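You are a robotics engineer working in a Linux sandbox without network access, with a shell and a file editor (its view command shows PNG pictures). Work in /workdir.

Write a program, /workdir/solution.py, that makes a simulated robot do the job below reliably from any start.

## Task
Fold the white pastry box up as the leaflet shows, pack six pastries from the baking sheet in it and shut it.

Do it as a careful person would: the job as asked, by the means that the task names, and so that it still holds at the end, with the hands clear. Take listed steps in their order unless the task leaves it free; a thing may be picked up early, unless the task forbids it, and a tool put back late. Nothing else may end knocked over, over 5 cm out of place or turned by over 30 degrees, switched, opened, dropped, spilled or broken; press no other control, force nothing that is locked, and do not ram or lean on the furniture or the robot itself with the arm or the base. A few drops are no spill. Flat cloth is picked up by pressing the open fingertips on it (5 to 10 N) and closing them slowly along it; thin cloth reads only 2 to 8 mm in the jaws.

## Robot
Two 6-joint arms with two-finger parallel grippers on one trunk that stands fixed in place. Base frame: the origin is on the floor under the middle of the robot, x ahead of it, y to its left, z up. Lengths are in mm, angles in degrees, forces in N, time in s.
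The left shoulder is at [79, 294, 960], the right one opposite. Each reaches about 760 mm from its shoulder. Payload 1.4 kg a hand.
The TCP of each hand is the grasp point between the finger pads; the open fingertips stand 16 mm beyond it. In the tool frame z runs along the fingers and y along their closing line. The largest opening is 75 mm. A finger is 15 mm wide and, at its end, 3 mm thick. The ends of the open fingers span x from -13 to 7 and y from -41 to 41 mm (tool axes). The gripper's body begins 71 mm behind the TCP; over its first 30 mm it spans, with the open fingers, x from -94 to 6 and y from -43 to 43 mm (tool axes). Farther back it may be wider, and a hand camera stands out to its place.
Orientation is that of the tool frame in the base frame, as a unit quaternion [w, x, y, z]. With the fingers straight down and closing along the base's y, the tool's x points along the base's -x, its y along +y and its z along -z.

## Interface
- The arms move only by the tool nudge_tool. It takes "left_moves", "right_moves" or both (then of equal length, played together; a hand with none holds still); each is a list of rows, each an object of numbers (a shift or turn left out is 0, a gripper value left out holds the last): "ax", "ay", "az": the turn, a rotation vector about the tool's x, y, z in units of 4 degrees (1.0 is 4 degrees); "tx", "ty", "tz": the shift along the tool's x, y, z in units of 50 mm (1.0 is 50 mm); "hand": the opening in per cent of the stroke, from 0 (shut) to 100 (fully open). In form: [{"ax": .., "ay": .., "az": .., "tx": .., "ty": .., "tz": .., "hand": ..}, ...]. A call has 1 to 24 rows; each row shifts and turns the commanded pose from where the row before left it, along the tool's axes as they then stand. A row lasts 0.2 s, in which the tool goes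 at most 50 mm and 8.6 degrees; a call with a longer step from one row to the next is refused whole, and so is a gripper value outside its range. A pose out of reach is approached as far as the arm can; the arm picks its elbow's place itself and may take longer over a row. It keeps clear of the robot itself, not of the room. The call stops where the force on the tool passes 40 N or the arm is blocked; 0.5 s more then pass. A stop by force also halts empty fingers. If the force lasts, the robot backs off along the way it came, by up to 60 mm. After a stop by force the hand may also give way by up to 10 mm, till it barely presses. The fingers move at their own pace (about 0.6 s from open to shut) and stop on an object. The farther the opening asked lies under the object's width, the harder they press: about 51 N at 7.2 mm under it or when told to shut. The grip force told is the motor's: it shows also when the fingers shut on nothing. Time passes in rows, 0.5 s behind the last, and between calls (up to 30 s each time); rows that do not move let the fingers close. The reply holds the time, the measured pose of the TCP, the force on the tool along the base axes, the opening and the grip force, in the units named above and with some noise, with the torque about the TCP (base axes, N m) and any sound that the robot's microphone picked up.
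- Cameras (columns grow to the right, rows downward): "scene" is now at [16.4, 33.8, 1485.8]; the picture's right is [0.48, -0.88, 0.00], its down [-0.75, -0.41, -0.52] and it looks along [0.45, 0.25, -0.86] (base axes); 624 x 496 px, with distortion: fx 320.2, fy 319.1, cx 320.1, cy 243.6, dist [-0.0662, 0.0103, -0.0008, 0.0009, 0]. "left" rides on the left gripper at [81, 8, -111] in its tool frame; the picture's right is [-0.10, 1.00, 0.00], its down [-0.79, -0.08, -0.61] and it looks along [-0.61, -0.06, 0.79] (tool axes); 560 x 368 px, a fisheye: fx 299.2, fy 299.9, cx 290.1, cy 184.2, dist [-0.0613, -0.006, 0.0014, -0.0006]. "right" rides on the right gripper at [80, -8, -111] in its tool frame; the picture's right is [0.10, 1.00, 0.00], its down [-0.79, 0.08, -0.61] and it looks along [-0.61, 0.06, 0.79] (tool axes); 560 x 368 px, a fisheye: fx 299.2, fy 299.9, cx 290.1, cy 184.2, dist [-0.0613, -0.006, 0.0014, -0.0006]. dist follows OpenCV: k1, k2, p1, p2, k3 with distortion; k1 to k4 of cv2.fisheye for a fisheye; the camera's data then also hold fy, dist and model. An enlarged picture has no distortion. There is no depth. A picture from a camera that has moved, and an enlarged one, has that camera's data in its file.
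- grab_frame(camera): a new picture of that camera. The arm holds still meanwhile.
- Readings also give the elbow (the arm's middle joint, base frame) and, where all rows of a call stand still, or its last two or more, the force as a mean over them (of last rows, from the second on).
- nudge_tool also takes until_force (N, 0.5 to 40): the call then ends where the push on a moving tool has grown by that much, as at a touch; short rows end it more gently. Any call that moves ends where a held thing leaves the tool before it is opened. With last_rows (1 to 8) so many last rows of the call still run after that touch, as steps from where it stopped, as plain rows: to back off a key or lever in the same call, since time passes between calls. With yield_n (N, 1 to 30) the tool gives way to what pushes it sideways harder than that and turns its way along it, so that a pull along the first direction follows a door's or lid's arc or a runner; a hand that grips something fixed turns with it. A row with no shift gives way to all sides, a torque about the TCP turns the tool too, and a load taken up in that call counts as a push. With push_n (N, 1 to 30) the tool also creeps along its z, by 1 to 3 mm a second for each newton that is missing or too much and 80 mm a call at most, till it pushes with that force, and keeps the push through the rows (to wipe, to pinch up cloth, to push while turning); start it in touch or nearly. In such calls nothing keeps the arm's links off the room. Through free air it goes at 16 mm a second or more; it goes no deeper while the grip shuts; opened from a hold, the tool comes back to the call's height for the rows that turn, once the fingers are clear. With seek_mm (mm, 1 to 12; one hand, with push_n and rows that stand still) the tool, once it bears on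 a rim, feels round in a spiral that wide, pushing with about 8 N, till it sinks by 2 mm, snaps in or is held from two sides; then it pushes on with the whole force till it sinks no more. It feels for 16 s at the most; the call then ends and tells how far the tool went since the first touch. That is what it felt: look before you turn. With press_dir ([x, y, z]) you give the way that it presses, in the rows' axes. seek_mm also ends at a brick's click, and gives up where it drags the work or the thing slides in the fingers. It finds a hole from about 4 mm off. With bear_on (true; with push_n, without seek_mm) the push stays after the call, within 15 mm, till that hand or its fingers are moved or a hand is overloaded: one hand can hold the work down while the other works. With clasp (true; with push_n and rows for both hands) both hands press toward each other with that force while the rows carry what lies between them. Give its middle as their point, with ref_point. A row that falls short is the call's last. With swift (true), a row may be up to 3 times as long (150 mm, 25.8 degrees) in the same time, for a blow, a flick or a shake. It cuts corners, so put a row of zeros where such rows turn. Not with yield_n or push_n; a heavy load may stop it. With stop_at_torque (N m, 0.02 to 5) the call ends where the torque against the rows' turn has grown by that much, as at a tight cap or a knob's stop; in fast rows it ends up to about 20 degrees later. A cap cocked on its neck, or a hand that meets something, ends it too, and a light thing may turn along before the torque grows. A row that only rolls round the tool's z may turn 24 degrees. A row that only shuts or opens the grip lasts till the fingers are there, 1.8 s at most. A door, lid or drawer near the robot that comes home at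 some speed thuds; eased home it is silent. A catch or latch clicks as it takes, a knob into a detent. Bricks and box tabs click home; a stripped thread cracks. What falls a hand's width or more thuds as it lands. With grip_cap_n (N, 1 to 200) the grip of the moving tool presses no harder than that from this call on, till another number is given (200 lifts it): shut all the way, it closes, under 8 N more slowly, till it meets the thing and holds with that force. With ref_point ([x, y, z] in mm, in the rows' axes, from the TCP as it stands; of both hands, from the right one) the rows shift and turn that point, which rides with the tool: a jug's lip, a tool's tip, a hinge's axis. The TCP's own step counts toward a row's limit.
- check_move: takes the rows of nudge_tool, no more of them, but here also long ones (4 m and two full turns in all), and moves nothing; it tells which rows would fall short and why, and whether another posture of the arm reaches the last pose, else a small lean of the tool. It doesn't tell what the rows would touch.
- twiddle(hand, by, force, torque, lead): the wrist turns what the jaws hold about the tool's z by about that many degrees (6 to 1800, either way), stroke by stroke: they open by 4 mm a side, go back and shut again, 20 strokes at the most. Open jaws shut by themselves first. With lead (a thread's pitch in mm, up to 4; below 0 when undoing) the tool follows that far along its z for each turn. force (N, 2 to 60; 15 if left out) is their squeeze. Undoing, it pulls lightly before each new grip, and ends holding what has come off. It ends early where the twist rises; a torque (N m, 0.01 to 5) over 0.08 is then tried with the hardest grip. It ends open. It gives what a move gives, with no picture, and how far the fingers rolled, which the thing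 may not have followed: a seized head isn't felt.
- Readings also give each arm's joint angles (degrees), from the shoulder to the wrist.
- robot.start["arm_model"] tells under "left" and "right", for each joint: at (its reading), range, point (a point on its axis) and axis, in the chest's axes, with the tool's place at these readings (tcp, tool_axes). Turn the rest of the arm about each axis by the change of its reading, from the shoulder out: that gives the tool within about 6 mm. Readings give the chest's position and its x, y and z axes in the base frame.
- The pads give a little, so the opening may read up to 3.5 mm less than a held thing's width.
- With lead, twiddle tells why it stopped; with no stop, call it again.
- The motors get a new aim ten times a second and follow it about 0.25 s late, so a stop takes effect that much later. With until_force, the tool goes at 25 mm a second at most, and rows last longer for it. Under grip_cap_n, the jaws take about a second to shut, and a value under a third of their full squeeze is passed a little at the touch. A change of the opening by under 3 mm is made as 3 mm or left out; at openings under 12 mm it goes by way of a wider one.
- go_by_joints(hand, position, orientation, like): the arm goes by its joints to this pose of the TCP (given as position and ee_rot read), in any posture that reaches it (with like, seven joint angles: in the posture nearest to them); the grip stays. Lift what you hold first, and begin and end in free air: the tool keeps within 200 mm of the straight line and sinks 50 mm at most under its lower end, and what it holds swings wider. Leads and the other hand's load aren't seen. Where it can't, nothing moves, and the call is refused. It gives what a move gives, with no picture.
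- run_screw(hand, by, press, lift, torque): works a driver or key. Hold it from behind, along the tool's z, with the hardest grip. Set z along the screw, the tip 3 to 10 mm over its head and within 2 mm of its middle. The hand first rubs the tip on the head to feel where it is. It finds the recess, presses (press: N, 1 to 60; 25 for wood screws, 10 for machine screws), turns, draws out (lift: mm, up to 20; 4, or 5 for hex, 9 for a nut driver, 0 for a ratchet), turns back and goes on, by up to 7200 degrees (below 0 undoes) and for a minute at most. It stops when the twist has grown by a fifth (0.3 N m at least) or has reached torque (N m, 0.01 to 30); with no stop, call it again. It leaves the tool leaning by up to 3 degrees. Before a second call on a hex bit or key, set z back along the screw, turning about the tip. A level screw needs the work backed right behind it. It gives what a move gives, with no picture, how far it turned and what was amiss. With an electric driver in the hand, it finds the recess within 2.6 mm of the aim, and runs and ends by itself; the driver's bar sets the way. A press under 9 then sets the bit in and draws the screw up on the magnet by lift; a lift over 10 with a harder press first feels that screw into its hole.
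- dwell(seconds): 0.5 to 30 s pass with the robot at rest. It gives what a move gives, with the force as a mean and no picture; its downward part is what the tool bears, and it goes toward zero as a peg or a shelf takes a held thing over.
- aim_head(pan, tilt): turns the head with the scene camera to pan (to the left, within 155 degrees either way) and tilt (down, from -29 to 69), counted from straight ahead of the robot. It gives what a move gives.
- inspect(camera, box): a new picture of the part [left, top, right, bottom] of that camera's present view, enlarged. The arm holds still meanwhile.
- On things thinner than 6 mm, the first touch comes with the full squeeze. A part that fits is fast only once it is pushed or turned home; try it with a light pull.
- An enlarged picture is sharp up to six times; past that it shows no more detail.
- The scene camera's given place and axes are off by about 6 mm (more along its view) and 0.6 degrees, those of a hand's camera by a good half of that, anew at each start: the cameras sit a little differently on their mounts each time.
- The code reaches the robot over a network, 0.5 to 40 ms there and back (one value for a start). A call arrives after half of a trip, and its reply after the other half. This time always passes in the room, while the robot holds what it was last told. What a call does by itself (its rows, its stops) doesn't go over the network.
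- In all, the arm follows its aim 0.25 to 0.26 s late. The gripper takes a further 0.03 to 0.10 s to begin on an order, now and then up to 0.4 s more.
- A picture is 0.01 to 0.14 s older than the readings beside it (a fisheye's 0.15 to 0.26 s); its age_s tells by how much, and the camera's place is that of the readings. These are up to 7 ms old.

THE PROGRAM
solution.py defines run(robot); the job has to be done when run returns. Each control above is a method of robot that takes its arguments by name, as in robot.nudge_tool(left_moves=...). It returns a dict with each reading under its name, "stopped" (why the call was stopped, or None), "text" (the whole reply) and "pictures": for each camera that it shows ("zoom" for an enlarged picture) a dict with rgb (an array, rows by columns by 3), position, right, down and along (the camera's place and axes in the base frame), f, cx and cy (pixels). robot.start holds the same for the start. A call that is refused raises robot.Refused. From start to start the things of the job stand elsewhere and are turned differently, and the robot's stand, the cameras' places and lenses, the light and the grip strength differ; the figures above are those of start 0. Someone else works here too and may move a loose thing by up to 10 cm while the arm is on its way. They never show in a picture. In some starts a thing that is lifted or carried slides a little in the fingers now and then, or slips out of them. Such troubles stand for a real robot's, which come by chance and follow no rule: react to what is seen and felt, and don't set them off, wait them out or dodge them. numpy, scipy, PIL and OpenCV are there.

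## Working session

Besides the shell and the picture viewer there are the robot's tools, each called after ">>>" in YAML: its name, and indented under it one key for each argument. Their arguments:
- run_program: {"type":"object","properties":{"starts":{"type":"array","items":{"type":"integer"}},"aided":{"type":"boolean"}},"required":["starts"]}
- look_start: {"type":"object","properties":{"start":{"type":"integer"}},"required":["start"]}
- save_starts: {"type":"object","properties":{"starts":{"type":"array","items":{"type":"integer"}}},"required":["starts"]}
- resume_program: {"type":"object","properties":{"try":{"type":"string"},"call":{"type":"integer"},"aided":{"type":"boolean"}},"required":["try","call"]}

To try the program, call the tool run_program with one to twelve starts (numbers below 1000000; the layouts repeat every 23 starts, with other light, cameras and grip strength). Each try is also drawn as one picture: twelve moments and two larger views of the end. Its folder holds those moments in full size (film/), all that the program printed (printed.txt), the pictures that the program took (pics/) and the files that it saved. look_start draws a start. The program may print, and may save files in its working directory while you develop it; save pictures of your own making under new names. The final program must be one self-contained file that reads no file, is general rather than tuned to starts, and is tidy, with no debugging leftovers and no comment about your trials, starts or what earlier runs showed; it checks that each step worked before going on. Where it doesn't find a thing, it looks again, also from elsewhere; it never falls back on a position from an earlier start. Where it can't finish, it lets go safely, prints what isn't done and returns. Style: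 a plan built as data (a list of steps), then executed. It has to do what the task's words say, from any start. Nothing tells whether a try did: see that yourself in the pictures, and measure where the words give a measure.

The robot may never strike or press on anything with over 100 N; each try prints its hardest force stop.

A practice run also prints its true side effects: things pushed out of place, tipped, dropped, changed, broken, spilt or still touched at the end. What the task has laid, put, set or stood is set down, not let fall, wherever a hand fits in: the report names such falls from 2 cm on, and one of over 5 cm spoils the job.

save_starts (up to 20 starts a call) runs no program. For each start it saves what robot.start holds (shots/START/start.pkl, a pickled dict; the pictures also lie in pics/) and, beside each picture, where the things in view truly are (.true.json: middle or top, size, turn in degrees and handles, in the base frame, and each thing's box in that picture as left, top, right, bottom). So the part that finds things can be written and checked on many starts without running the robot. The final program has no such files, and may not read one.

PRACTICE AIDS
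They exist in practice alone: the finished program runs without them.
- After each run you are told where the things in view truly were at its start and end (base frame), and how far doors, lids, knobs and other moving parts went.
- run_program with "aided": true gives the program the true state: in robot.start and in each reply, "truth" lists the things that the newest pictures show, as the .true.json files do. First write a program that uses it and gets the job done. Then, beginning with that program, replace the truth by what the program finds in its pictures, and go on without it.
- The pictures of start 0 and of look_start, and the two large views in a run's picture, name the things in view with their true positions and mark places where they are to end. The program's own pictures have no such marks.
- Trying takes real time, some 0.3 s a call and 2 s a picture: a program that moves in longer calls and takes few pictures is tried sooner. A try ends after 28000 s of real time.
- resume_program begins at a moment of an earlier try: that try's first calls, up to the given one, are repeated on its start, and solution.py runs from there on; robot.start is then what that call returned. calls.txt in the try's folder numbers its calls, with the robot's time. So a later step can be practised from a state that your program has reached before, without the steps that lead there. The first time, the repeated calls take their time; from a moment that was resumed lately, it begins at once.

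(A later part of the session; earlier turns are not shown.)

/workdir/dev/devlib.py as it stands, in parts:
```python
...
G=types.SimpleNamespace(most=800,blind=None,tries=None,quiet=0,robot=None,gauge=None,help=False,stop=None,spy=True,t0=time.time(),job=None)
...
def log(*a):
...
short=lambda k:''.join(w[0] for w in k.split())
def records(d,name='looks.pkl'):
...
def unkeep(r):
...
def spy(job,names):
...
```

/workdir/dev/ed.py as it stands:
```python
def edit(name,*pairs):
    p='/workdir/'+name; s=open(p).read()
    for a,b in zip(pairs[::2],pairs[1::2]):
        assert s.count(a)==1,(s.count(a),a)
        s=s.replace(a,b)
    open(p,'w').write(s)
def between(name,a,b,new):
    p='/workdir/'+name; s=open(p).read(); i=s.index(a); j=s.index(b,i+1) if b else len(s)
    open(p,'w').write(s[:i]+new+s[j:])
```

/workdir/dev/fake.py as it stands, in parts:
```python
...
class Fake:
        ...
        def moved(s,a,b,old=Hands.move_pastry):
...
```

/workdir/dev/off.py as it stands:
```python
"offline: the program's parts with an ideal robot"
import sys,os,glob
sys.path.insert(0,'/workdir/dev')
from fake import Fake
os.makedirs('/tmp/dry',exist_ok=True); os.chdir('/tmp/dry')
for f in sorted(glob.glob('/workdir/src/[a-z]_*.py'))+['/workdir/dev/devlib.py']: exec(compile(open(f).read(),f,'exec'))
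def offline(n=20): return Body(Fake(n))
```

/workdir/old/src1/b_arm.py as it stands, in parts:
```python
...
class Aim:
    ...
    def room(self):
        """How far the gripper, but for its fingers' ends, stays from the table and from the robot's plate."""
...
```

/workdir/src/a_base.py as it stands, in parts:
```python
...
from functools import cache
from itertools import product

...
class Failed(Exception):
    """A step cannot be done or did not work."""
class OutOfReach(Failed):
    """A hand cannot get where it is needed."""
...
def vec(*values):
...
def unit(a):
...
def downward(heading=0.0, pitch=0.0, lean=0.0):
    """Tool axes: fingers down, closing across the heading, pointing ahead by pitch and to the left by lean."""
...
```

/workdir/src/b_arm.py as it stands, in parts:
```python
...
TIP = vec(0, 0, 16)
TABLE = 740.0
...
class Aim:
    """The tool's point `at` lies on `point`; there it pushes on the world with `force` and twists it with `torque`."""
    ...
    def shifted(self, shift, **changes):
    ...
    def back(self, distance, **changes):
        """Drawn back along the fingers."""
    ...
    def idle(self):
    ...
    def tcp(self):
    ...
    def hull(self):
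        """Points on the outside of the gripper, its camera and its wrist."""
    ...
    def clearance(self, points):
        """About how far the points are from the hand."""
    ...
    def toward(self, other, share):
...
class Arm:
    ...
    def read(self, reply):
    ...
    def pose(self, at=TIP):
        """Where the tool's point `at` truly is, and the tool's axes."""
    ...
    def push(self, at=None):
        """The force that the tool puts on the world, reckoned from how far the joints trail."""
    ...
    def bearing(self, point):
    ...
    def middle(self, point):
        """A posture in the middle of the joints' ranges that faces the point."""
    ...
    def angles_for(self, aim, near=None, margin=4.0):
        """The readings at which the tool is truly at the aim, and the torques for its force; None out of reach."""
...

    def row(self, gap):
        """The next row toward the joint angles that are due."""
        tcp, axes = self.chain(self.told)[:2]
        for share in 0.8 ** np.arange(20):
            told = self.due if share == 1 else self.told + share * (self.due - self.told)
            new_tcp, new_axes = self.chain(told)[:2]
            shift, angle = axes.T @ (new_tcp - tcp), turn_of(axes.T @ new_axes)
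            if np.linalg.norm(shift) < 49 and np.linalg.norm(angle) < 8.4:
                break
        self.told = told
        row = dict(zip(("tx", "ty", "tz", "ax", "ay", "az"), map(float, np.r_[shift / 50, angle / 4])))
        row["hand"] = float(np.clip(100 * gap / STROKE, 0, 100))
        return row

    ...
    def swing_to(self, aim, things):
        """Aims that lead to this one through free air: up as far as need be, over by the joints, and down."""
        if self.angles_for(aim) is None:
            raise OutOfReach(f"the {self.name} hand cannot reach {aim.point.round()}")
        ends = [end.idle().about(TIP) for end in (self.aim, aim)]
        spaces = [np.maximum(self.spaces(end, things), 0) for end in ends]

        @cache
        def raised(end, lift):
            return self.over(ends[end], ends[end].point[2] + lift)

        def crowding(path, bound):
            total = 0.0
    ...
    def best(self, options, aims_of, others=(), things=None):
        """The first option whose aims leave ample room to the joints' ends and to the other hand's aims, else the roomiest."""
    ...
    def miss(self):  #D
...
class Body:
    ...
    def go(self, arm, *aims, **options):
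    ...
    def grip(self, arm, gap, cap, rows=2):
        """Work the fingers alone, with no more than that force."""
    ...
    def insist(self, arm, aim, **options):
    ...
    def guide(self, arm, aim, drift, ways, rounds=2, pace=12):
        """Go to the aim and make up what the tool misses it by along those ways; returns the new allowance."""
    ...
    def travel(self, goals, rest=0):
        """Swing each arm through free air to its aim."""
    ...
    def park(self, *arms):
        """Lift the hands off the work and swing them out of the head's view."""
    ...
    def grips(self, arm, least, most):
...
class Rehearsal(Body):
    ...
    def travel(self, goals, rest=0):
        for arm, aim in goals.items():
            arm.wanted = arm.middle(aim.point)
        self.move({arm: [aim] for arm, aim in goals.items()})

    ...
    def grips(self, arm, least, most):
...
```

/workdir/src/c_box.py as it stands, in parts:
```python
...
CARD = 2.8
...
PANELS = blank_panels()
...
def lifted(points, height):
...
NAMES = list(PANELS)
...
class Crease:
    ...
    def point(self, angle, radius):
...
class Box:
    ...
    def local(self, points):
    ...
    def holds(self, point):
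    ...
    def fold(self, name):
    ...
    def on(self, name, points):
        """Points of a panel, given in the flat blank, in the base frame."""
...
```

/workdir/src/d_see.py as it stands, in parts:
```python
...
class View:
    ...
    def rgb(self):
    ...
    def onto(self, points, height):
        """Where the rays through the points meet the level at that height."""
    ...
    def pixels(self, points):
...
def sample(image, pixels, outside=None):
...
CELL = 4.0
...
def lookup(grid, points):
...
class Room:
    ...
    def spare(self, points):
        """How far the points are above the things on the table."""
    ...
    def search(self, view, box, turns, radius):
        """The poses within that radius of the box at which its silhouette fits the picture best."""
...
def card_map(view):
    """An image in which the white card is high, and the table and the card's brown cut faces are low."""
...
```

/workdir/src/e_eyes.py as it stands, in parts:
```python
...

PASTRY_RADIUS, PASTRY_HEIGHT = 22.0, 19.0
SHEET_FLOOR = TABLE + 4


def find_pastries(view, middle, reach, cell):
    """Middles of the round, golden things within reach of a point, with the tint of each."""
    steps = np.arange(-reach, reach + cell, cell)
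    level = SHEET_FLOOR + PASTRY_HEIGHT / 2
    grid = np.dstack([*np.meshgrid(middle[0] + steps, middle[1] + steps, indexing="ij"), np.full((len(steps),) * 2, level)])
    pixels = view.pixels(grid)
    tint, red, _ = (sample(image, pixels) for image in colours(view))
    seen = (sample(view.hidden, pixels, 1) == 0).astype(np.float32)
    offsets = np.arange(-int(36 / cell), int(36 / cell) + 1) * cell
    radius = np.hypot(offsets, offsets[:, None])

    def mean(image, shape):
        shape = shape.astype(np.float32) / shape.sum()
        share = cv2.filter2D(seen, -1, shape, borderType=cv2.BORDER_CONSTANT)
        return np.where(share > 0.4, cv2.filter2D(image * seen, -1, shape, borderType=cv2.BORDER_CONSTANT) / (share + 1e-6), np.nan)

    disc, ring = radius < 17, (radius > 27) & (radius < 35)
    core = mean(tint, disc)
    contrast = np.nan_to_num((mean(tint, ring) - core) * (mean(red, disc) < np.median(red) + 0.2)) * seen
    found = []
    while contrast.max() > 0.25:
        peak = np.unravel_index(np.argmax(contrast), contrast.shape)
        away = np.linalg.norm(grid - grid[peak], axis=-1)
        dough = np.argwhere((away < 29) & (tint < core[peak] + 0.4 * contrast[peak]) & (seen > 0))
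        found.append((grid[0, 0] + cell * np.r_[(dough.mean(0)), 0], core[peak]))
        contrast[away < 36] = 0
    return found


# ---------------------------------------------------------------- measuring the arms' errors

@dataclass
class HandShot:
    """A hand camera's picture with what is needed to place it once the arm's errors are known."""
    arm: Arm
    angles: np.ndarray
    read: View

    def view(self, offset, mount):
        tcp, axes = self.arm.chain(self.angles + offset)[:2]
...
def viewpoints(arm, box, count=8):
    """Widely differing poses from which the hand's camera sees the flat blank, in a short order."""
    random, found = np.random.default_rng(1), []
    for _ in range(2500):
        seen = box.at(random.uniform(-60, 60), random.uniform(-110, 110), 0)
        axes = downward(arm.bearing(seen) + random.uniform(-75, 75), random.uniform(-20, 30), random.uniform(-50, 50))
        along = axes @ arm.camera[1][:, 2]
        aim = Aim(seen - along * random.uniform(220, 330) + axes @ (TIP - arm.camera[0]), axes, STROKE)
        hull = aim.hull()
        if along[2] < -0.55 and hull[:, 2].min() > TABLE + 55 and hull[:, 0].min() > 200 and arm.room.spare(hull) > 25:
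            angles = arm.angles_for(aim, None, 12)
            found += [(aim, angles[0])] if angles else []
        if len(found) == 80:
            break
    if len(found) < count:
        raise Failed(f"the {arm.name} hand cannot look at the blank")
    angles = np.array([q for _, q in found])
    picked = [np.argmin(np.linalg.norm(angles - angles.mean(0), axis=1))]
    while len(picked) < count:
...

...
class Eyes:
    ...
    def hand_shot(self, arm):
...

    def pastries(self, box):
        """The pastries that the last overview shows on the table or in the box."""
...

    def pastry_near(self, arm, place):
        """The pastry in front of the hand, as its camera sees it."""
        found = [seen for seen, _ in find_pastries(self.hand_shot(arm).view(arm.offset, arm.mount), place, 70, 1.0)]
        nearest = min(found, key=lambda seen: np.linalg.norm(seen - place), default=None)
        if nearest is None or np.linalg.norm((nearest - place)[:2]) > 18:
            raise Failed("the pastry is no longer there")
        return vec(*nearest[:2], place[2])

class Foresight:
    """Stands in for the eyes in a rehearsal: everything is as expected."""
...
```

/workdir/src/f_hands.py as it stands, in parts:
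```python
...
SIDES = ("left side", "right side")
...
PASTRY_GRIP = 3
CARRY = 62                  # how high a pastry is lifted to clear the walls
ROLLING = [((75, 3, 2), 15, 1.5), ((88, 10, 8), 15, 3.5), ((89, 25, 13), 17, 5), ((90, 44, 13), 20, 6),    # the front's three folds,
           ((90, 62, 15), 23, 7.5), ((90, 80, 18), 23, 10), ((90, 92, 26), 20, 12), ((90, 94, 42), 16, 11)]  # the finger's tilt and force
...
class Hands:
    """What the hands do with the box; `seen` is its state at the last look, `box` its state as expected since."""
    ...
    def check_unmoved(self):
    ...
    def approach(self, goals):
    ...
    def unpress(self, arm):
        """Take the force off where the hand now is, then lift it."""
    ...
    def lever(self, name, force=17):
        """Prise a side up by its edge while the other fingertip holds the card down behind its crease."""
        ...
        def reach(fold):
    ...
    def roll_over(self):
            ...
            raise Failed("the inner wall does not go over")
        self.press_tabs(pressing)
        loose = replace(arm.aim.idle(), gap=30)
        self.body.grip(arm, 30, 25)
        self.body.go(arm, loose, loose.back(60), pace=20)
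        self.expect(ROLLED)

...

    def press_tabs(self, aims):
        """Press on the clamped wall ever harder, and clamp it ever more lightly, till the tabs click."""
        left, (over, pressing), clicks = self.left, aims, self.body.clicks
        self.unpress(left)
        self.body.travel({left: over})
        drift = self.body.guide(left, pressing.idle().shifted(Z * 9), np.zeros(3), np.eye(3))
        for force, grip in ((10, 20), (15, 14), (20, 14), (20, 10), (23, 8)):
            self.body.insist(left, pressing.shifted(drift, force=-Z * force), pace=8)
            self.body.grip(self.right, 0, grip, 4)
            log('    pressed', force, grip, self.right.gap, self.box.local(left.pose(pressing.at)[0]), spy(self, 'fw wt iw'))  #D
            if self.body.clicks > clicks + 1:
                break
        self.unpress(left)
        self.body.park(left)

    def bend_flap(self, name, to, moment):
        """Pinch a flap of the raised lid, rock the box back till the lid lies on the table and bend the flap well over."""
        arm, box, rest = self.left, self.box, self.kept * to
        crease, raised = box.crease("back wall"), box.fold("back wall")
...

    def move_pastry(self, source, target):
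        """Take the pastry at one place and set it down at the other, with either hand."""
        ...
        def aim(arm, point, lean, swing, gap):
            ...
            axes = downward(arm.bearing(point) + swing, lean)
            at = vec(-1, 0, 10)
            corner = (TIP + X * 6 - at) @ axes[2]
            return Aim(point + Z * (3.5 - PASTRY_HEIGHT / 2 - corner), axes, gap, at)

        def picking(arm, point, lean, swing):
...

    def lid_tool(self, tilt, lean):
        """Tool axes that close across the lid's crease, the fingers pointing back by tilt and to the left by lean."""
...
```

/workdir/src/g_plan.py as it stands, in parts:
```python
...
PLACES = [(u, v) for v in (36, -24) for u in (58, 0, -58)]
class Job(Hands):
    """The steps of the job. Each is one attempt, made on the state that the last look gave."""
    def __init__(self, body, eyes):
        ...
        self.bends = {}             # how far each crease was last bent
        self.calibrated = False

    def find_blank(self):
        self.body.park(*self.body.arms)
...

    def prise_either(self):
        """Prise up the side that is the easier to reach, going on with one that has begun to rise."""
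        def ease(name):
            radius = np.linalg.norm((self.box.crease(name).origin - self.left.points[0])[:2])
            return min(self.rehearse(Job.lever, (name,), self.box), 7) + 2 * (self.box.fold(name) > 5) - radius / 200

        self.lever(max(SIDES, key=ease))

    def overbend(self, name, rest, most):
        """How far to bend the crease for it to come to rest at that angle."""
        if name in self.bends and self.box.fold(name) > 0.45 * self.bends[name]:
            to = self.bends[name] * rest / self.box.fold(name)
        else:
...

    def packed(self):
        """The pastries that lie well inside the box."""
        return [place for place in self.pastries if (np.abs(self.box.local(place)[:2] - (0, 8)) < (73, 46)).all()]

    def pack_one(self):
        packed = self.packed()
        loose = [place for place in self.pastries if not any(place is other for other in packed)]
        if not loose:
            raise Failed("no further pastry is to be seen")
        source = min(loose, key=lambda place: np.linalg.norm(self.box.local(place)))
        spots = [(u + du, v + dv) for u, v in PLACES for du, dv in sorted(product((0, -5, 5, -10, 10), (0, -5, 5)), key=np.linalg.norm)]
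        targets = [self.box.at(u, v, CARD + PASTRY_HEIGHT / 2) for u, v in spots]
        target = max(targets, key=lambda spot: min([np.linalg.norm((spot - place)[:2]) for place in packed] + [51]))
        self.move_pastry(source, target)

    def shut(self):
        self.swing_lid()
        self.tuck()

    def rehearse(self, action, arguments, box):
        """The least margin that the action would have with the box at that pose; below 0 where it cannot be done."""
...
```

```bash
cd /workdir; cat > /tmp/e.py <<'E'
exec(open('/workdir/dev/ed.py').read())
edit('src/e_eyes.py','''SHEET_FLOOR = TABLE + 4
''','''PASTRY = np.array([(radius * np.cos(a), radius * np.sin(a), z) for radius, z in ((16, -9), (19.5, -5), (21, 0), (19.5, 4), (13, 9))
                   for a in np.arange(32) * np.pi / 16])
SHEET_FLOOR = TABLE + 4
''','''PASTRY_RADIUS, PASTRY_HEIGHT = 22.0, 19.0''','''PASTRY_HEIGHT = 19.0''','''    return found


# ---------------------------------------------------------------- measuring''','''    return found


def fit_pastry(view, place, reach=20):
    """The middle near that place at which a pastry's outline fits the picture best, or None."""
    rim, steps = PASTRY[ConvexHull(view.pixels(place + PASTRY)).vertices], np.arange(-reach, reach + 1.0)
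    middles, image = place + np.array(list(product(steps, steps, [0]))), card_map(view)
    inner, outer = (view.pixels(middles[:, None] + rim * scale) for scale in (0.88, 1.12))
    fit = (np.clip(sample(image, outer) - sample(image, inner), 0, 0.4) * (sample(view.hidden, outer, 1) == 0)).mean(1)
    return middles[fit.argmax()] if fit.max() > 0.23 else None


# ---------------------------------------------------------------- measuring''',
'''    """Widely differing poses from which the hand's camera sees the flat blank, in a short order."""
    random, found = np.random.default_rng(1), []''','''    """Widely differing poses from which the hand's camera sees the box, in a short order."""
    random, found, cloud = np.random.default_rng(1), [], box.cloud()''',
'''        if along[2] < -0.55 and hull[:, 2].min() > TABLE + 55 and hull[:, 0].min() > 200 and arm.room.spare(hull) > 25:
''','''        free = hull[:, 2].min() > TABLE + 55 and hull[:, 0].min() > 200 and arm.room.spare(hull) > 25 and aim.clearance(cloud) > 35
        if along[2] < -0.55 and free:
''','''cannot look at the blank")''','''cannot look at the box")''')
between('src/e_eyes.py','    def pastries(self, box):','class Foresight','''    def resting(self, view, box, found):
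        """The pastries among those found that lie on the table, each at the level of what it lies on."""
        def floor(place):
            return TABLE + CARD if box.holds(place) else SHEET_FLOOR if lookup(self.room.free, place) < -26 else TABLE

        return [view.onto(place, floor(place) + PASTRY_HEIGHT / 2) for place, _ in found
                if lookup(self.room.inside, place) > 10 or box.holds(place)]

    def pastries(self, box):
        """The pastries that the last overview shows."""
        found = find_pastries(self.wide, (450, 50), 520, CELL / 2)
        return self.resting(self.wide, box, [(place, tint) for place, tint in found if tint < self.room.tint - 0.12])

    def hand_view(self, arm):
        self.body.go(arm, arm.aim, rest=1)
        return self.hand_shot(arm).view(arm.offset, arm.mount)

    def pastry_near(self, arm, place):
        """The pastry in front of the hand, as its camera sees it."""
        seen = fit_pastry(self.hand_view(arm), place)
        if seen is None:
            raise Failed("the pastry is no longer there")
        return seen

    def hidden_pastry(self, box, known):
        """A pastry about the box that the head does not see, sought with the hands' cameras."""
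        for arm in self.body.arms:
            for aim in viewpoints(arm, box, 4):
                self.body.travel({arm: aim})
                view = self.hand_view(arm)
                for place in self.resting(view, box, find_pastries(view, box.at(0, 0), 220, CELL / 2)):
                    if all(np.linalg.norm(place - other) > 35 for other in known) and fit_pastry(view, place, 8) is not None:
                        self.body.park(arm)
                        return place
            self.body.park(arm)
        raise Failed("no further pastry is to be seen")


''')
edit('src/e_eyes.py','''    def pastry_near(self, arm, place):
        return place
''','''    def pastry_near(self, arm, place):
        return place

    def hidden_pastry(self, box, known):
        return box.at(0, -150, PASTRY_HEIGHT / 2)
''')
between('src/f_hands.py','    def move_pastry(self','    def lid_tool(self','''    def pastry_ways(self, source, target):
        """The hand that moves a pastry best, with its aims round the pastry and over its place in the box."""
        walls = self.box.cloud()
        things = np.vstack([walls] + [place + PASTRY for place in self.pastries if np.linalg.norm(place - source) > 1])

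        def aim(arm, point, lean, swing, gap):
            """The fingers close across the way they lean, their lower corners just over the pastry's foot."""
            axes = downward(arm.bearing(point) + swing, lean)
            at = vec(-1, 0, 3.5 + (PASTRY_HEIGHT / 2 - 3.5 + 6 * axes[2, 0]) / axes[2, 2] + 12.5)
            return Aim(point, axes, gap, at)

        def in_sight(arm, aim):
            camera = aim.back(60).tcp() + aim.axes @ arm.camera[0]
            return cKDTree(walls).query(np.linspace(source + Z * 10, camera, 30))[0].min() > 10

        def way(arm, point, lean, gap, seen):
            aims = [aim(arm, point, lean, swing, gap) for swing in (0, 20, -20, 40, -40, 65, -65, 90, -90)]
            return arm.best([aim for aim in aims if not seen or in_sight(arm, aim)],
                            lambda aim: [aim.back(60), aim, aim.shifted(Z * CARRY)], things=things)

        choices = []
        for lean, arm in product((15, 24, 32, 40), (self.right, self.left)):
            trial = copy(arm)
            with suppress(OutOfReach):
                ways = way(trial, source, lean, 58 if self.box.holds(source) else 68, True), way(trial, target + Z * 2, lean, 50, False)
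                choices.append((trial.tightest, arm, *ways))
                if trial.tightest > 8:
                    break
        if not choices:
            raise OutOfReach("no hand reaches both the pastry and its place in the box")
        margin, arm, picking, placing = max(choices, key=lambda choice: choice[0])
        arm.tightest = margin
        log('  pastry', arm.name, 'lean', np.degrees(np.arccos(-picking.axes[2, 2])), margin, source, self.box.local(target))  #D
        return arm, picking, placing

    def pick_pastry(self, arm, picking, source):
        """Close the fingers softly on the pastry; returns the aim at which they hold it."""
        self.approach({arm: picking.back(60)})
        picking = picking.shifted(self.eyes.pastry_near(arm, source) - source)
        drift = self.body.guide(arm, picking.back(28), np.zeros(3), np.eye(3), 1, 20)
        drift = self.body.guide(arm, picking, drift, np.eye(3))
        log('    at', picking.point, arm.miss(), drift)  #D
        self.body.go(arm, picking.shifted(drift, gap=0), rest=14, grip_cap_n=PASTRY_GRIP)
        log('    grip', arm.gap, self.body.reply.get(arm.name + '_gripper_force'))  #D
        if not self.body.grips(arm, 25, 52):
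            raise Failed("the fingers missed the pastry")
        return arm.aim

    def carry_in(self, arm, held, placing):
        """Carry the pastry low over the table, and lift it only to pass the box's wall."""
        inside = replace(placing, gap=0).shifted(Z * LOW_CARRY)
        line = [held.shifted(Z * LOW_CARRY).toward(inside, share) for share in np.linspace(0, 1, 13)]
        low = line[:1] + list(takewhile(lambda aim: aim.clearance(self.body.things) > 50 and arm.margin([aim]) > 1
                                        and self.eyes.room.spare(aim.hull()) > 0, line[1:]))
        self.body.go(arm, low[0], pace=15)
        self.body.go(arm, *low)
        try:
            self.check_unmoved()
        except Failed:
            self.body.go(arm, *low[::-1], held.shifted(Z * 2), pace=20)
            raise
        high = [aim.shifted(Z * (CARRY - LOW_CARRY) * (not self.box.holds(held.point))) for aim in line[len(low) - 1:]]
        if arm.margin(high) > 1 and all(aim.clearance(self.body.things) > 3 and self.eyes.room.spare(aim.hull()) > 0 for aim in high):
            self.body.go(arm, high[0], *high[:1:-3][::-1], inside, pace=25)
        else:
            log('    by joints', len(low), arm.margin(high))  #D
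            self.body.go(arm, high[0])
            self.body.travel({arm: high[-1]})
            self.body.go(arm, inside, pace=25)

    def lay_pastry(self, arm, placing):
        drift = self.body.guide(arm, arm.aim, np.zeros(3), np.eye(3))
        self.body.go(arm, placing.shifted(drift, gap=0), pace=10)
        gap = min(max(arm.gap, 36) + 11, 56)
        log('    set', arm.gap, arm.miss() + drift, arm.push())  #D
        self.body.go(arm, placing.shifted(drift, gap=gap), rest=3)
        self.body.go(arm, placing.back(55).shifted(drift, gap=gap), pace=15)

''')
edit('src/f_hands.py','''            at = vec(-1, 0, 3.5 + (PASTRY_HEIGHT / 2 - 3.5 + 6 * axes[2, 0]) / axes[2, 2] + 12.5)
            return Aim(point, axes, gap, at)
''','''            at = vec(-1, 0, 10)
            corner = (TIP + X * 6 - at) @ axes[2]
            return Aim(point + Z * (3.5 - PASTRY_HEIGHT / 2 - corner), axes, gap, at)
''','''CARRY = 62                  # how high a pastry is lifted to clear the walls
''','''LOW_CARRY, CARRY = 31, 62   # how high a pastry is lifted to clear the other pastries, and the walls
''')
between('src/g_plan.py','    def packed(self):','    def shut(self):','''    def packed(self):
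        """The pastries that were laid in the box and lie well inside it."""
        inside = [place for place in self.pastries if (np.abs(self.box.local(place)[:2] - (0, 8)) < (78, 51)).all()]
        return [place for place in inside if any(np.linalg.norm(self.box.local(place) - spot) < 30 for spot in self.laid)]

    def pack_one(self):
        packed = self.packed()
        self.laid = [self.box.local(place) for place in packed]
        loose = [place for place in self.pastries if not any(place is other for other in packed)]
        source = min(loose or [self.eyes.hidden_pastry(self.box, packed)], key=lambda place: np.linalg.norm(self.box.local(place)))
        spots = [(u + du, v + dv) for u, v in PLACES for du, dv in sorted(product((0, -5, 5, -10, 10), (0, -5, 5)), key=np.linalg.norm)]
        targets = [self.box.at(u, v, CARD + PASTRY_HEIGHT / 2) for u, v in spots]
        target = max(targets, key=lambda spot: min([np.linalg.norm((spot - place)[:2]) for place in packed] + [51]))
        arm, picking, placing = self.pastry_ways(source, target)
        self.carry_in(arm, self.pick_pastry(arm, picking, source), placing)
        self.laid = self.laid + [self.box.local(target)]
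        self.lay_pastry(arm, placing)

''')
edit('src/g_plan.py','''        self.calibrated = False

    def find_blank''','''        self.laid = []              # where in the box pastries were set down
        self.calibrated = False

    def find_blank''')
edit('src/a_base.py','import product','import product, takewhile')
E
python3 /tmp/e.py; grep -n "PASTRY_RADIUS\|move_pastry" src/* dev/fake.py dev/devlib.py
```

```text
dev/fake.py:95:        def moved(s,a,b,old=Hands.move_pastry):
dev/fake.py:98:        Hands.move_pastry=moved
```

```bash
cd /workdir; cat > /tmp/e.py <<'E'
exec(open('/workdir/dev/ed.py').read())
edit('src/g_plan.py','''        self.laid = [self.box.local(place) for place in packed]
''','')
edit('src/f_hands.py','''        self.body.go(arm, *low)
''','''        self.body.go(arm, low[-1])
''','''            self.body.go(arm, *low[::-1], held.shifted(Z * 2), pace=20)''','''            self.body.go(arm, low[0], held.shifted(Z * 2), pace=20)''',
'''            self.body.go(arm, high[0], *high[:1:-3][::-1], inside, pace=25)''','''            self.body.go(arm, high[0], high[-1], inside, pace=28)''',
'''        self.press_tabs(pressing)
        loose = replace(arm.aim.idle(), gap=30)
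        self.body.grip(arm, 30, 25)
        self.body.go(arm, loose, loose.back(60), pace=20)
''','''        self.press_tabs(pressing)
        loose = arm.aim.idle()
        self.body.go(arm, loose, loose.back(60), pace=20)
''')
between('src/f_hands.py','    def press_tabs(self','    def bend_flap(','''    def press_tabs(self, aims):
        """Press on the clamped wall, open the clamp, and press ever harder till the tabs click."""
        left, (over, pressing), clicks = self.left, aims, self.body.clicks
        self.unpress(left)
        self.body.travel({left: over})
        drift = self.body.guide(left, pressing.idle().shifted(Z * 9), np.zeros(3), np.eye(3))
        self.body.insist(left, pressing.shifted(drift, force=-Z * 15), pace=8)
        log('    pressed', self.right.gap, self.box.local(left.pose(pressing.at)[0]), spy(self, 'fw wt iw'))  #D
        self.body.grip(self.right, 30, 25, 4)
        log('    opened', self.box.local(left.pose(pressing.at)[0]), spy(self, 'fw wt iw'))  #D
        for force in (19, 23, 26, 29):
            if self.body.clicks < clicks + 2:
                self.body.insist(left, pressing.shifted(drift, force=-Z * force), pace=8, rest=3)
                log('    pressed', force, self.box.local(left.pose(pressing.at)[0]), self.body.reply.get('left_contact_force'), spy(self, 'fw wt iw'))  #D
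        self.unpress(left)
        self.body.park(left)

''')
edit('dev/fake.py','''        def moved(s,a,b,old=Hands.move_pastry):
            old(s,a,b)
            if not G.quiet: P[:]=[p for p in P if p is not a]; inside.append(s.box.local(b))
        Hands.move_pastry=moved''','''        def moved(s,a,b,old=Hands.pastry_ways):
            w=old(s,a,b)
            if not G.quiet: P[:]=[p for p in P if p is not a]; inside.append(s.box.local(b))
            return w
        Hands.pastry_ways=moved''')
E
python3 /tmp/e.py; dev/mk 'G.help=False; G.most=1300'; (OMP_NUM_THREADS=1 timeout 560 python3 dev/fake.py 0 1 2 3 4 5 6 7 8 9 10 > /tmp/oa 2>&1 & OMP_NUM_THREADS=1 timeout 560 python3 dev/fake.py 12 13 14 15 16 17 18 19 20 21 22 > /tmp/ob 2>&1; wait); cat /tmp/oa /tmp/ob | uniq -c | cut -c1-150
```

```text
built
      1 all done
      1 0 pastries 6 DONE 487 calls 1042 s; cpu 39 failed 0 !! 23 carries 12
     10 prise the left side up: the left hand cannot slide the box
      1 Not done: prise the left side up
      1 1 pastries 6 NOT 51 calls 122 s; cpu 57 failed 10 !! 0 carries 10
      1 all done
      1 2 pastries 6 DONE 495 calls 1086 s; cpu 35 failed 0 !! 1 carries 12
      1 all done
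      1 3 pastries 6 DONE 500 calls 1090 s; cpu 38 failed 0 !! 12 carries 13
      1 all done
      1 4 pastries 6 DONE 484 calls 1030 s; cpu 37 failed 0 !! 12 carries 12
      1 all done
      1 5 pastries 6 DONE 483 calls 1027 s; cpu 37 failed 0 !! 12 carries 11
     10 prise a side up: there is no place for the box at which the hands can do this
      1 Not done: prise a side up
      1 6 pastries 6 NOT 20 calls 59 s; cpu 8 failed 10 !! 0 carries 0
     10 prise a side up: there is no place for the box at which the hands can do this
      1 Not done: prise a side up
      1 7 pastries 6 NOT 19 calls 54 s; cpu 4 failed 10 !! 0 carries 0
     10 prise the left side up: the left hand cannot slide the box
      1 Not done: prise the left side up
      1 8 pastries 6 NOT 53 calls 126 s; cpu 76 failed 10 !! 0 carries 10
      1 all done
      1 9 pastries 6 DONE 500 calls 1078 s; cpu 33 failed 0 !! 3 carries 13
      1 all done
      1 10 pastries 6 DONE 494 calls 1039 s; cpu 40 failed 0 !! 11 carries 13
      1 all done
      1 12 pastries 6 DONE 486 calls 1053 s; cpu 40 failed 0 !! 1 carries 12
      1 all done
      1 13 pastries 6 DONE 489 calls 1059 s; cpu 37 failed 0 !! 3 carries 12
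      1 all done
      1 14 pastries 6 DONE 484 calls 1066 s; cpu 36 failed 0 !! 12 carries 11
      9 prise a side up: the left hand cannot reach [535. 295. 810.]
      1 Not done: prise a side up
      1 15 pastries 6 NOT 35 calls 95 s; cpu 10 failed 9 !! 0 carries 0
      1 all done
      1 16 pastries 6 DONE 519 calls 1087 s; cpu 48 failed 0 !! 2 carries 15
      1 all done
      1 17 pastries 6 DONE 489 calls 1063 s; cpu 35 failed 0 !! 1 carries 12
     10 prise the left side up: the left hand cannot slide the box
      1 Not done: prise the left side up
      1 18 pastries 6 NOT 43 calls 111 s; cpu 108 failed 10 !! 0 carries 10
     10 prise a side up: there is no place for the box at which the hands can do this
      1 Not done: prise a side up
      1 19 pastries 6 NOT 21 calls 58 s; cpu 4 failed 10 !! 0 carries 0
      1 all done
      1 20 pastries 6 DONE 504 calls 1083 s; cpu 35 failed 0 !! 12 carries 13
     10 prise the left side up: the left hand cannot slide the box
      1 Not done: prise the left side up
      1 21 pastries 6 NOT 51 calls 124 s; cpu 97 failed 10 !! 0 carries 10
     10 prise the left side up: the left hand cannot slide the box
      1 Not done: prise the left side up
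      1 22 pastries 6 NOT 50 calls 131 s; cpu 88 failed 10 !! 0 carries 10
```

```bash
cd /workdir; for s in 1 8 21 22; do sed 's/  */ /g' /tmp/dry$s/log.txt | cut -c1-110 | grep -v "way \|pinch" | head -14; echo; done; W=130 dev/lg 069_1 1 3 | head -24
```

```text
== 0 find the flat blank (call 0)
== 1 prise a side up (call 19)
 pose [489. 294. -13.] here margin 15.0 of 1
 lever ((-25.0), -1) 0.0 gap 42.6 exp 51.6 [-0.6 -2.9 -3. ]
 pose [440. 280. -13.] margin 9.3 of 2
 dragged [-4.5 -1. -1. ] [-0.3 -0.1 -0.3]
 pose [440. 280. -13.] here margin 12.3 of 1
 lever ((25.0), 1) 0.0 gap 42.6 exp 51.6 [-4.2 -2.8 -3.6]
 pose [440. 280. -13.] here margin 11.8 of 1
 lever ((-50.0), -1) 15.0 gap 59.0 exp 68.0 [-3.3 2.1 -3. ]
== 2 prise the left side up (call 54)
 pose [400. 290. -92.] margin 12.0 of 1
FAILED prise the left side up the left hand cannot slide the box
 pose [400. 290. -92.] margin 12.0 of 1

== 0 find the flat blank (call 0)
== 1 prise a side up (call 20)
 pose [460. 289. -4.] here margin 15.0 of 1
 lever ((50.0), -1) 0.0 gap 42.6 exp 51.6 [-0. -2.7 -2.7]
 pose [410. 280. -4.] margin 12.0 of 3
 dragged [-4.7 -0.7 -0.9] [-0.3 -0.1 -0.3]
 pose [410. 280. -4.] here margin 15.0 of 1
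 lever ((25.0), 1) 0.0 gap 42.6 exp 51.6 [-4.2 -2.4 -3. ]
 pose [410. 280. -4.] here margin 8.8 of 1
 lever ((-50.0), -1) 15.0 gap 59.0 exp 68.0 [-4.1 1.9 -2.6]
== 2 prise the left side up (call 56)
 pose [400. 290. -92.] margin 12.0 of 1
FAILED prise the left side up the left hand cannot slide the box
 pose [400. 290. -92.] margin 12.0 of 1

== 0 find the flat blank (call 0)
== 1 prise a side up (call 20)
 pose [410. 235. -30.] margin 8.1 of 1
 dragged [-3.6 2.3 -0.8] [-0.2 0.2 -0.2]
 pose [410. 235. -30.] here margin 11.1 of 1
 lever ((50.0), 1) 0.0 gap 42.6 exp 51.6 [ 0.6 0.4 -2.6]
 pose [410. 235. -30.] here margin 15.0 of 1
 lever ((25.0), -1) 0.0 gap 42.6 exp 51.6 [-2.6 2.9 -2.7]
 pose [410. 235. -30.] here margin 15.0 of 1
 lever ((-25.0), -1) 15.0 gap 59.0 exp 68.0 [-2.9 2.7 -2.6]
== 2 prise the left side up (call 54)
 pose [400. 290. -92.] margin 12.0 of 1
FAILED prise the left side up the left hand cannot slide the box
 pose [400. 290. -92.] margin 12.0 of 1

== 0 find the flat blank (call 0)
== 1 prise a side up (call 19)
 pose [440. 280. 33.] margin 11.2 of 1
 dragged [-1.5 2.4 -0.5] [-0.2 0.1 -0.2]
 pose [440. 280. 33.] here margin 14.2 of 1
 lever ((-50.0), -1) 0.0 gap 42.6 exp 51.6 [ 0.2 0.5 -3.5]
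 pose [440. 280. 33.] here margin 15.0 of 1
 lever ((-25.0), 1) 0.0 gap 42.6 exp 51.6 [-2.4 -2.6 -2.8]
 pose [440. 280. 33.] here margin 15.0 of 1
 lever ((-25.0), 1) 15.0 gap 59.0 exp 68.0 [-2.8 -2.6 -2.6]
== 2 prise the left side up (call 53)
 pose [400. 290. -92.] margin 12.0 of 1
FAILED prise the left side up the left hand cannot slide the box
 pose [400. 290. -92.] margin 12.0 of 1

== 1 prise a side up (call 46)
 pose [487.2 297.3 -12.6] here margin 15.0 of 1
 lever ((-25.0), -1) 0.0 gap 47.0 exp 51.6 [-2.7 0.2 0.4]
[61 101s] q323/334 [486.1 297.1 -12.8] ls=-0 | err [-0.4 0.3 0.2] 
 pose [486.1 297.1 -12.8] here margin 15.0 of 1
 lever ((-25.0), -1) -0.0 gap 45.0 exp 51.6 [-3.5 0.4 0.6]
[75 127s] q316/330 [486.4 296.8 -12.8] ls=10 | err [-0.3 0. 0.1] 
 pose [440. 310. -12.8] margin 8.2 of 5
 dragged [5.9 0.3 1.8] [ -4.4 0.9 -10.2]
[86 142s] q315/330 [456.3 305.9 -14.4] | err [-0.1 0. 0.2] 
 pose [456.3 305.9 -14.4] here margin 11.6 of 1
 lever ((50.0), -1) 10.4 gap 62.5 exp 68.0 [-0.9 -0.5 0.2]
[99 166s] q313/329 [460.5 304.7 -14.4] ls=31 | err [-0.1 -0. -0.1] 
== 2 prise the left side up (call 99)
== 3 prise the right side up (call 99)
 pose [400. 290. -92.] margin 12.0 of 1
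 take ('left side', 43.1, -1, 0, 0=14.0), 55)
 pinch 2.5 [4.1 2.7 1.9] [ 0.5 -0.5 -1.5]
[112 187s] q299/310 [399. 278.1 -90.9] ls=49 | err [-0.8 1.2 -0.2] 
 pose [399. 278.1 -90.9] here margin 15.0 of 1
 lever ((25.0), -1) 0.0 gap 52.0 exp 51.6 [-1.6 -0.4 0.6]
[125 207s] q281/292 [399.5 279.4 -91. ] rs=15 | err [-0.7 1. 0. ] 
 pose [399.5 279.4 -91. ] here margin 15.0 of 1
 lever ((25.0), -1) 15.4 gap 66.0 exp 68.0 [0.7 2.3 0.4]
```

```bash
cd /workdir; cat > /tmp/e.py <<'E'
exec(open('/workdir/dev/ed.py').read())
edit('src/b_arm.py','''        for arm, aim in goals.items():
            arm.wanted = arm.middle(aim.point)
''','''        for arm, aim in goals.items():
            arm.wanted = arm.reach(aim)
''','''        if self.angles_for(aim) is None:
            raise OutOfReach(f"the {self.name} hand cannot reach {aim.point.round()}")
        ends =''','''        self.reach(aim)
        ends =''','''    def row(self, gap):''','''    def reach(self, aim):
        """The readings for an aim that the arm is to swing to."""
        found = self.angles_for(aim)
        if found is None:
            raise OutOfReach(f"the {self.name} hand cannot reach {aim.point.round()}")
        return found[0]

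    def row(self, gap):''')
between('src/g_plan.py','    def prise_either(self):','    def overbend(','''    def prise_either(self):
        """Prise up the easier side, going on with one that has begun to rise; one that points away could not be grasped."""
        def away(name):
            crease = self.box.crease(name)
            return crease.out @ unit((crease.origin - self.left.points[0]) * vec(1, 1, 0))

        def ease(name):
            return min(self.rehearse(Job.lever, (name,), self.box), 7) + 2 * (self.box.fold(name) > 5) - away(name)

        self.lever(max((name for name in SIDES if away(name) < 0.45), key=ease))

''')
E
python3 /tmp/e.py; dev/mk 'G.help=False; G.most=1300; G.stop=6'; (OMP_NUM_THREADS=1 timeout 560 python3 dev/fake.py 0 1 2 3 4 5 6 7 8 9 10 11 > /tmp/oa 2>&1 & OMP_NUM_THREADS=1 timeout 560 python3 dev/fake.py 12 13 14 15 16 17 18 19 20 21 22 > /tmp/ob 2>&1; wait); cat /tmp/oa /tmp/ob | grep -v "all done" | uniq -c | cut -c1-150; python3 -c "
import cv2,numpy as np
cv2.imwrite('/tmp/m.png',np.hstack([cv2.imread(f'/tmp/dry{s}/room.png') for s in (6,7,19)]))"
```

```text
built
      1 0 pastries 6 DONE 487 calls 1042 s; cpu 38 failed 0 !! 23 carries 12
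      1 1 pastries 6 DONE 498 calls 1070 s; cpu 42 failed 0 !! 0 carries 13
      1 2 pastries 6 DONE 495 calls 1086 s; cpu 34 failed 0 !! 1 carries 12
      1 3 pastries 6 DONE 500 calls 1090 s; cpu 38 failed 0 !! 12 carries 13
      1 4 pastries 6 DONE 484 calls 1030 s; cpu 34 failed 0 !! 12 carries 12
      1 5 pastries 6 DONE 483 calls 1027 s; cpu 35 failed 0 !! 12 carries 11
     10 prise a side up: there is no place for the box at which the hands can do this
      1 Not done: prise a side up
      1 6 pastries 6 NOT 20 calls 59 s; cpu 7 failed 10 !! 0 carries 0
     10 prise a side up: there is no place for the box at which the hands can do this
      1 Not done: prise a side up
      1 7 pastries 6 NOT 19 calls 54 s; cpu 4 failed 10 !! 0 carries 0
      1 8 pastries 6 DONE 501 calls 1069 s; cpu 48 failed 0 !! 11 carries 13
      1 9 pastries 6 DONE 500 calls 1078 s; cpu 37 failed 0 !! 3 carries 13
      1 10 pastries 6 DONE 494 calls 1039 s; cpu 43 failed 0 !! 11 carries 13
      1 11 pastries 6 DONE 506 calls 1097 s; cpu 40 failed 0 !! 0 carries 13
      1 12 pastries 6 DONE 486 calls 1053 s; cpu 37 failed 0 !! 1 carries 12
      1 13 pastries 6 DONE 489 calls 1059 s; cpu 34 failed 0 !! 3 carries 12
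      1 14 pastries 6 DONE 484 calls 1066 s; cpu 34 failed 0 !! 12 carries 11
      1 15 pastries 6 DONE 501 calls 1090 s; cpu 38 failed 0 !! 0 carries 12
      1 16 pastries 6 DONE 519 calls 1087 s; cpu 47 failed 0 !! 2 carries 15
      1 17 pastries 6 DONE 489 calls 1063 s; cpu 34 failed 0 !! 1 carries 12
      1 18 pastries 6 DONE 490 calls 1078 s; cpu 44 failed 0 !! 0 carries 12
     10 prise a side up: there is no place for the box at which the hands can do this
      1 Not done: prise a side up
      1 19 pastries 6 NOT 21 calls 58 s; cpu 4 failed 10 !! 0 carries 0
      1 20 pastries 6 DONE 504 calls 1083 s; cpu 40 failed 0 !! 12 carries 13
      1 21 pastries 6 DONE 506 calls 1092 s; cpu 40 failed 0 !! 0 carries 13
      1 22 pastries 6 DONE 498 calls 1091 s; cpu 35 failed 0 !! 0 carries 12
```

View /tmp/m.png

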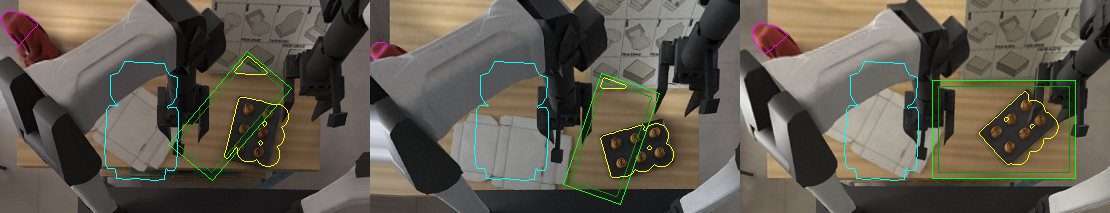

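```bash
cd /workdir; for s in 0 3 8 9 13 16; do echo -- $s; awk '/^== /{n=$2} /!!|crowded|by joints/{print n, $0}' /tmp/dry$s/log.txt | sed 's/  */ /g; s/array//g' | cut -c1-130 | head -7; done; cat dev/v22.py
```

```text
-- 0
7 !! call 129: hands 1000000000 table 2 plate 38 ('right', 6, 6, ([341., 134., 752.]), ([342., 71., 768.]))
7 !! call 130: hands 1000000000 table 2 plate 38 ('right', 1, 12, ([341., 134., 752.]), ([342., 71., 768.]))
7 !! call 131: hands 1000000000 table 2 plate 38 ('right', 1, 3, ([341., 134., 752.]), ([342., 71., 768.]))
7 !! call 132: hands 1000000000 table 2 plate 38 ('right', 1, 2, ([341., 134., 752.]), ([342., 71., 768.]))
7 !! call 133: hands 1000000000 table 2 plate 38 ('right', 1, 3, ([341., 134., 752.]), ([342., 71., 768.]))
7 !! call 134: hands 1000000000 table 2 plate 38 ('right', 1, 23, ([341., 134., 752.]), ([342., 71., 768.]))
7 !! call 135: hands 1000000000 table 2 plate 38 ('right', 1, 9, ([341., 134., 752.]), ([342., 71., 768.]))
-- 3
9 !! call 167: hands 1000000000 table 2 plate 98 ('right', 6, 6, ([477., 73., 758.]), ([485., -64., 768.]))
9 !! call 168: hands 1000000000 table 2 plate 85 ('right', 1, 24, ([477., 73., 758.]), ([485., -64., 768.]))
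9 !! call 169: hands 1000000000 table 2 plate 83 ('right', 1, 3, ([477., 73., 758.]), ([485., -64., 768.]))
9 !! call 170: hands 1000000000 table 2 plate 83 ('right', 1, 3, ([477., 73., 758.]), ([485., -64., 768.]))
9 !! call 171: hands 1000000000 table 2 plate 83 ('right', 1, 2, ([477., 73., 758.]), ([485., -64., 768.]))
9 !! call 172: hands 1000000000 table 2 plate 89 ('right', 1, 3, ([477., 73., 758.]), ([485., -64., 768.]))
9 !! call 173: hands 1000000000 table 2 plate 75 ('right', 1, 23, ([477., 73., 758.]), ([485., -64., 768.]))
-- 8
9 !! call 166: hands 1000000000 table 2 plate 98 ('right', 6, 6, ([432., 106., 753.]), ([417., 75., 768.]))
9 !! call 167: hands 1000000000 table 2 plate 74 ('right', 1, 24, ([432., 106., 753.]), ([417., 75., 768.]))
9 !! call 168: hands 1000000000 table 2 plate 49 ('right', 1, 3, ([432., 106., 753.]), ([417., 75., 768.]))
9 !! call 169: hands 1000000000 table 2 plate 48 ('right', 1, 3, ([432., 106., 753.]), ([417., 75., 768.]))
9 !! call 170: hands 1000000000 table 2 plate 48 ('right', 1, 2, ([432., 106., 753.]), ([417., 75., 768.]))
9 !! call 171: hands 1000000000 table 2 plate 55 ('right', 1, 3, ([432., 106., 753.]), ([417., 75., 768.]))
9 !! call 172: hands 1000000000 table 2 plate 54 ('right', 1, 23, ([432., 106., 753.]), ([417., 75., 768.]))
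-- 9
9 !! call 157: hands 1000000000 table -23 plate 98 ('right', 2, 2, ([480., 77., 775.]), ([ 602., -114., 967.]))
9 !! call 158: hands 1000000000 table -32 plate 98 ('right', 2, 6, ([480., 77., 766.]), ([ 602., -114., 958.]))
9 !! call 171: hands 1000000000 table -40 plate 96 ('right', 4, 24, ([504., -47., 921.]), ([ 603., -123., 950.]))
-- 13
17 !! call 427: hands 1000000000 table -125 plate 93 ('right', 3, 3, ([ 519., -261., 770.]), ([ 591., -284., 865.]))
17 !! call 429: hands 1000000000 table -127 plate 93 ('right', 1, 15, ([ 517., -260., 769.]), ([ 591., -283., 863.]))
17 !! call 430: hands 1000000000 table -109 plate 93 ('right', 1, 3, ([ 520., -260., 786.]), ([ 591., -268., 881.]))
-- 16
9 !! call 190: hands 1000000000 table -7 plate 98 ('right', 3, 3, ([395., 87., 749.]), ([368., 8., 759.]))
11 !! call 226: hands 1000000000 table -94 plate 136 ('right', 1, 1, ([439., 29., 817.]), ([508., -28., 896.]))
"replay all finds of runs with the present tracker"
exec(open('/workdir/dev/off.py').read())
import time
for d in sys.argv[1:]:
    d='/workdir/runs/'+d.replace('_','_start'); R=list(records(d)); last=None; worst=[]
    for i,r in enumerate(R):
        if r['kind']!='find': continue
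        if R[i-1]['kind']!='wide': continue
        eyes,view=unkeep(r); wide=unkeep(R[i-1])[1]; eyes.overview=lambda:wide; eyes.wide=wide; eyes.close_up=lambda b:view
        t=r['truth']; prior=r['prior']; doubts=dict(r['doubts']); L=r.get('last') or last or prior; t0=time.time()
        if 'back wall' in doubts and 'lid' not in doubts: doubts['lid']=(prior.fold('lid')-3,prior.fold('lid')+12)
        try: b=eyes.raw_find(L,prior,doubts)
        except Failed: b=None
        line=f"{r['n']} {time.time()-t0:.1f}s q{eyes.quality[0]}/{eyes.quality[1]}={eyes.quality[0]/max(eyes.quality[1],1):.2f}"
        bad=b is None
        if b and t:
            e={k:b.fold(k)-t.fold(k) for k in r['fresh'] if k in PANELS}; bad=b.apart(t)>5 or any(abs(v)>(12 if k in ROLLED else 4) for k,v in e.items())
            line+=f' err {vec(b.x-t.x,b.y-t.y,wrap(b.yaw-t.yaw))} '+' '.join(f'{short(k)}{v:+.0f}' for k,v in e.items() if abs(v)>2.5)
        if b: worst.append((eyes.quality[0]/eyes.quality[1],time.time()-t0))
        if bad or eyes.quality[0]<.8*eyes.quality[1]: print(line,'BAD' if bad else '',' '.join(f'{short(k)}={b.fold(k):.0f}' for k in doubts) if b else '',flush=True)
        last=r['got'] or t or last
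    print(d,len(worst),np.round(np.percentile([w[0] for w in worst],(0,10,50))*100),'time',np.percentile([w[1] for w in worst],(50,100)))
```

```bash
cd /workdir; cat > dev/v34.py <<'E'
"lost boxes: what the search gives"
exec(open('/workdir/dev/off.py').read())
out=[]
for run in sys.argv[1:]:
    R=list(records('/workdir/runs/'+run.replace('_','_start'))); i=next(i for i,r in enumerate(R) if r['kind']=='find' and r['got'] is None)
    r=R[i]; eyes,wide=unkeep(R[i-1]); zoom=unkeep(r)[1]; t=r['truth']; p=r['prior']
    print(run,'prior',vec(p.x,p.y,p.yaw),'true',vec(t.x,t.y,t.yaw),{short(k):(round(p.fold(k)),round(t.fold(k))) for k in NAMES if abs(p.fold(k)-t.fold(k))>4},list(r['doubts']))
    for turns,radius in ((np.arange(-30,31,6),160),(np.arange(0,360,5),400)):
        print([vec(b.x,b.y,b.yaw) for b in eyes.room.search(wide,p,turns,radius)[:4]])
    for v in (wide,zoom):
        im=v.rgb.copy()
        for b,c in ((t,(0,255,0)),):
            for n,pan in PANELS.items(): cv2.polylines(im,[v.pixels(b.on(n,lifted(pan.outline,1.4))).round().astype(np.int32)],True,c,1)
        out.append(cv2.resize(im,(500,400)))
cv2.imwrite('/tmp/m.png',np.vstack([np.hstack(out[i:i+2]) for i in range(0,len(out),2)])[...,::-1])
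E
python3 dev/v34.py 069_11 069_1 067_20
```

```text
069_11 prior [372.4 140.6  15.3] true [ 380.  -145.9   33.9] {'bw': (42, 16), 'lf': (57, 73)} []
[array([328. , -12. ,  45.3]), array([320. ,  -8. ,  33.3]), array([304. ,  -4. ,  21.3]), array([284. ,   8. ,   9.3])]
[array([ 388. , -160. ,   35.3]), array([ 296. ,  -16. , -159.7]), array([ 392. , -172. ,   25.3]), array([ 400. , -176. ,   50.3])]
069_1 prior [430.1 236.8  26.3] true [612.9  54.9  71.4] {'bw': (45, 38)} []
[array([512. , 100. ,  56.3]), array([512. , 100. ,  38.3]), array([504. ,  96. ,  26.3]), array([512. , 100. ,   2.3])]
[array([604. ,  52. ,  76.3]), array([600. ,  52. ,  61.3]), array([592. ,  56. ,  86.3]), array([ 468. ,  132. , -128.7])]
067_20 prior [427.4 235.8  27.6] true [435.3 286.1  23.6] {'bw': (88, 50), 'l': (94, 51), 'lf': (85, 28)} ['back wall', 'lid', 'lid flap']
[array([428. , 340. ,  21.6]), array([420. , 276. ,  -2.4]), array([416. , 348. ,  33.6]), array([424. , 348. ,   9.6])]
[array([416. , 304. , 112.6]), array([416. , 304. , -67.4]), array([416. , 292. , 122.6]), array([416. , 292. , -57.4])]
```

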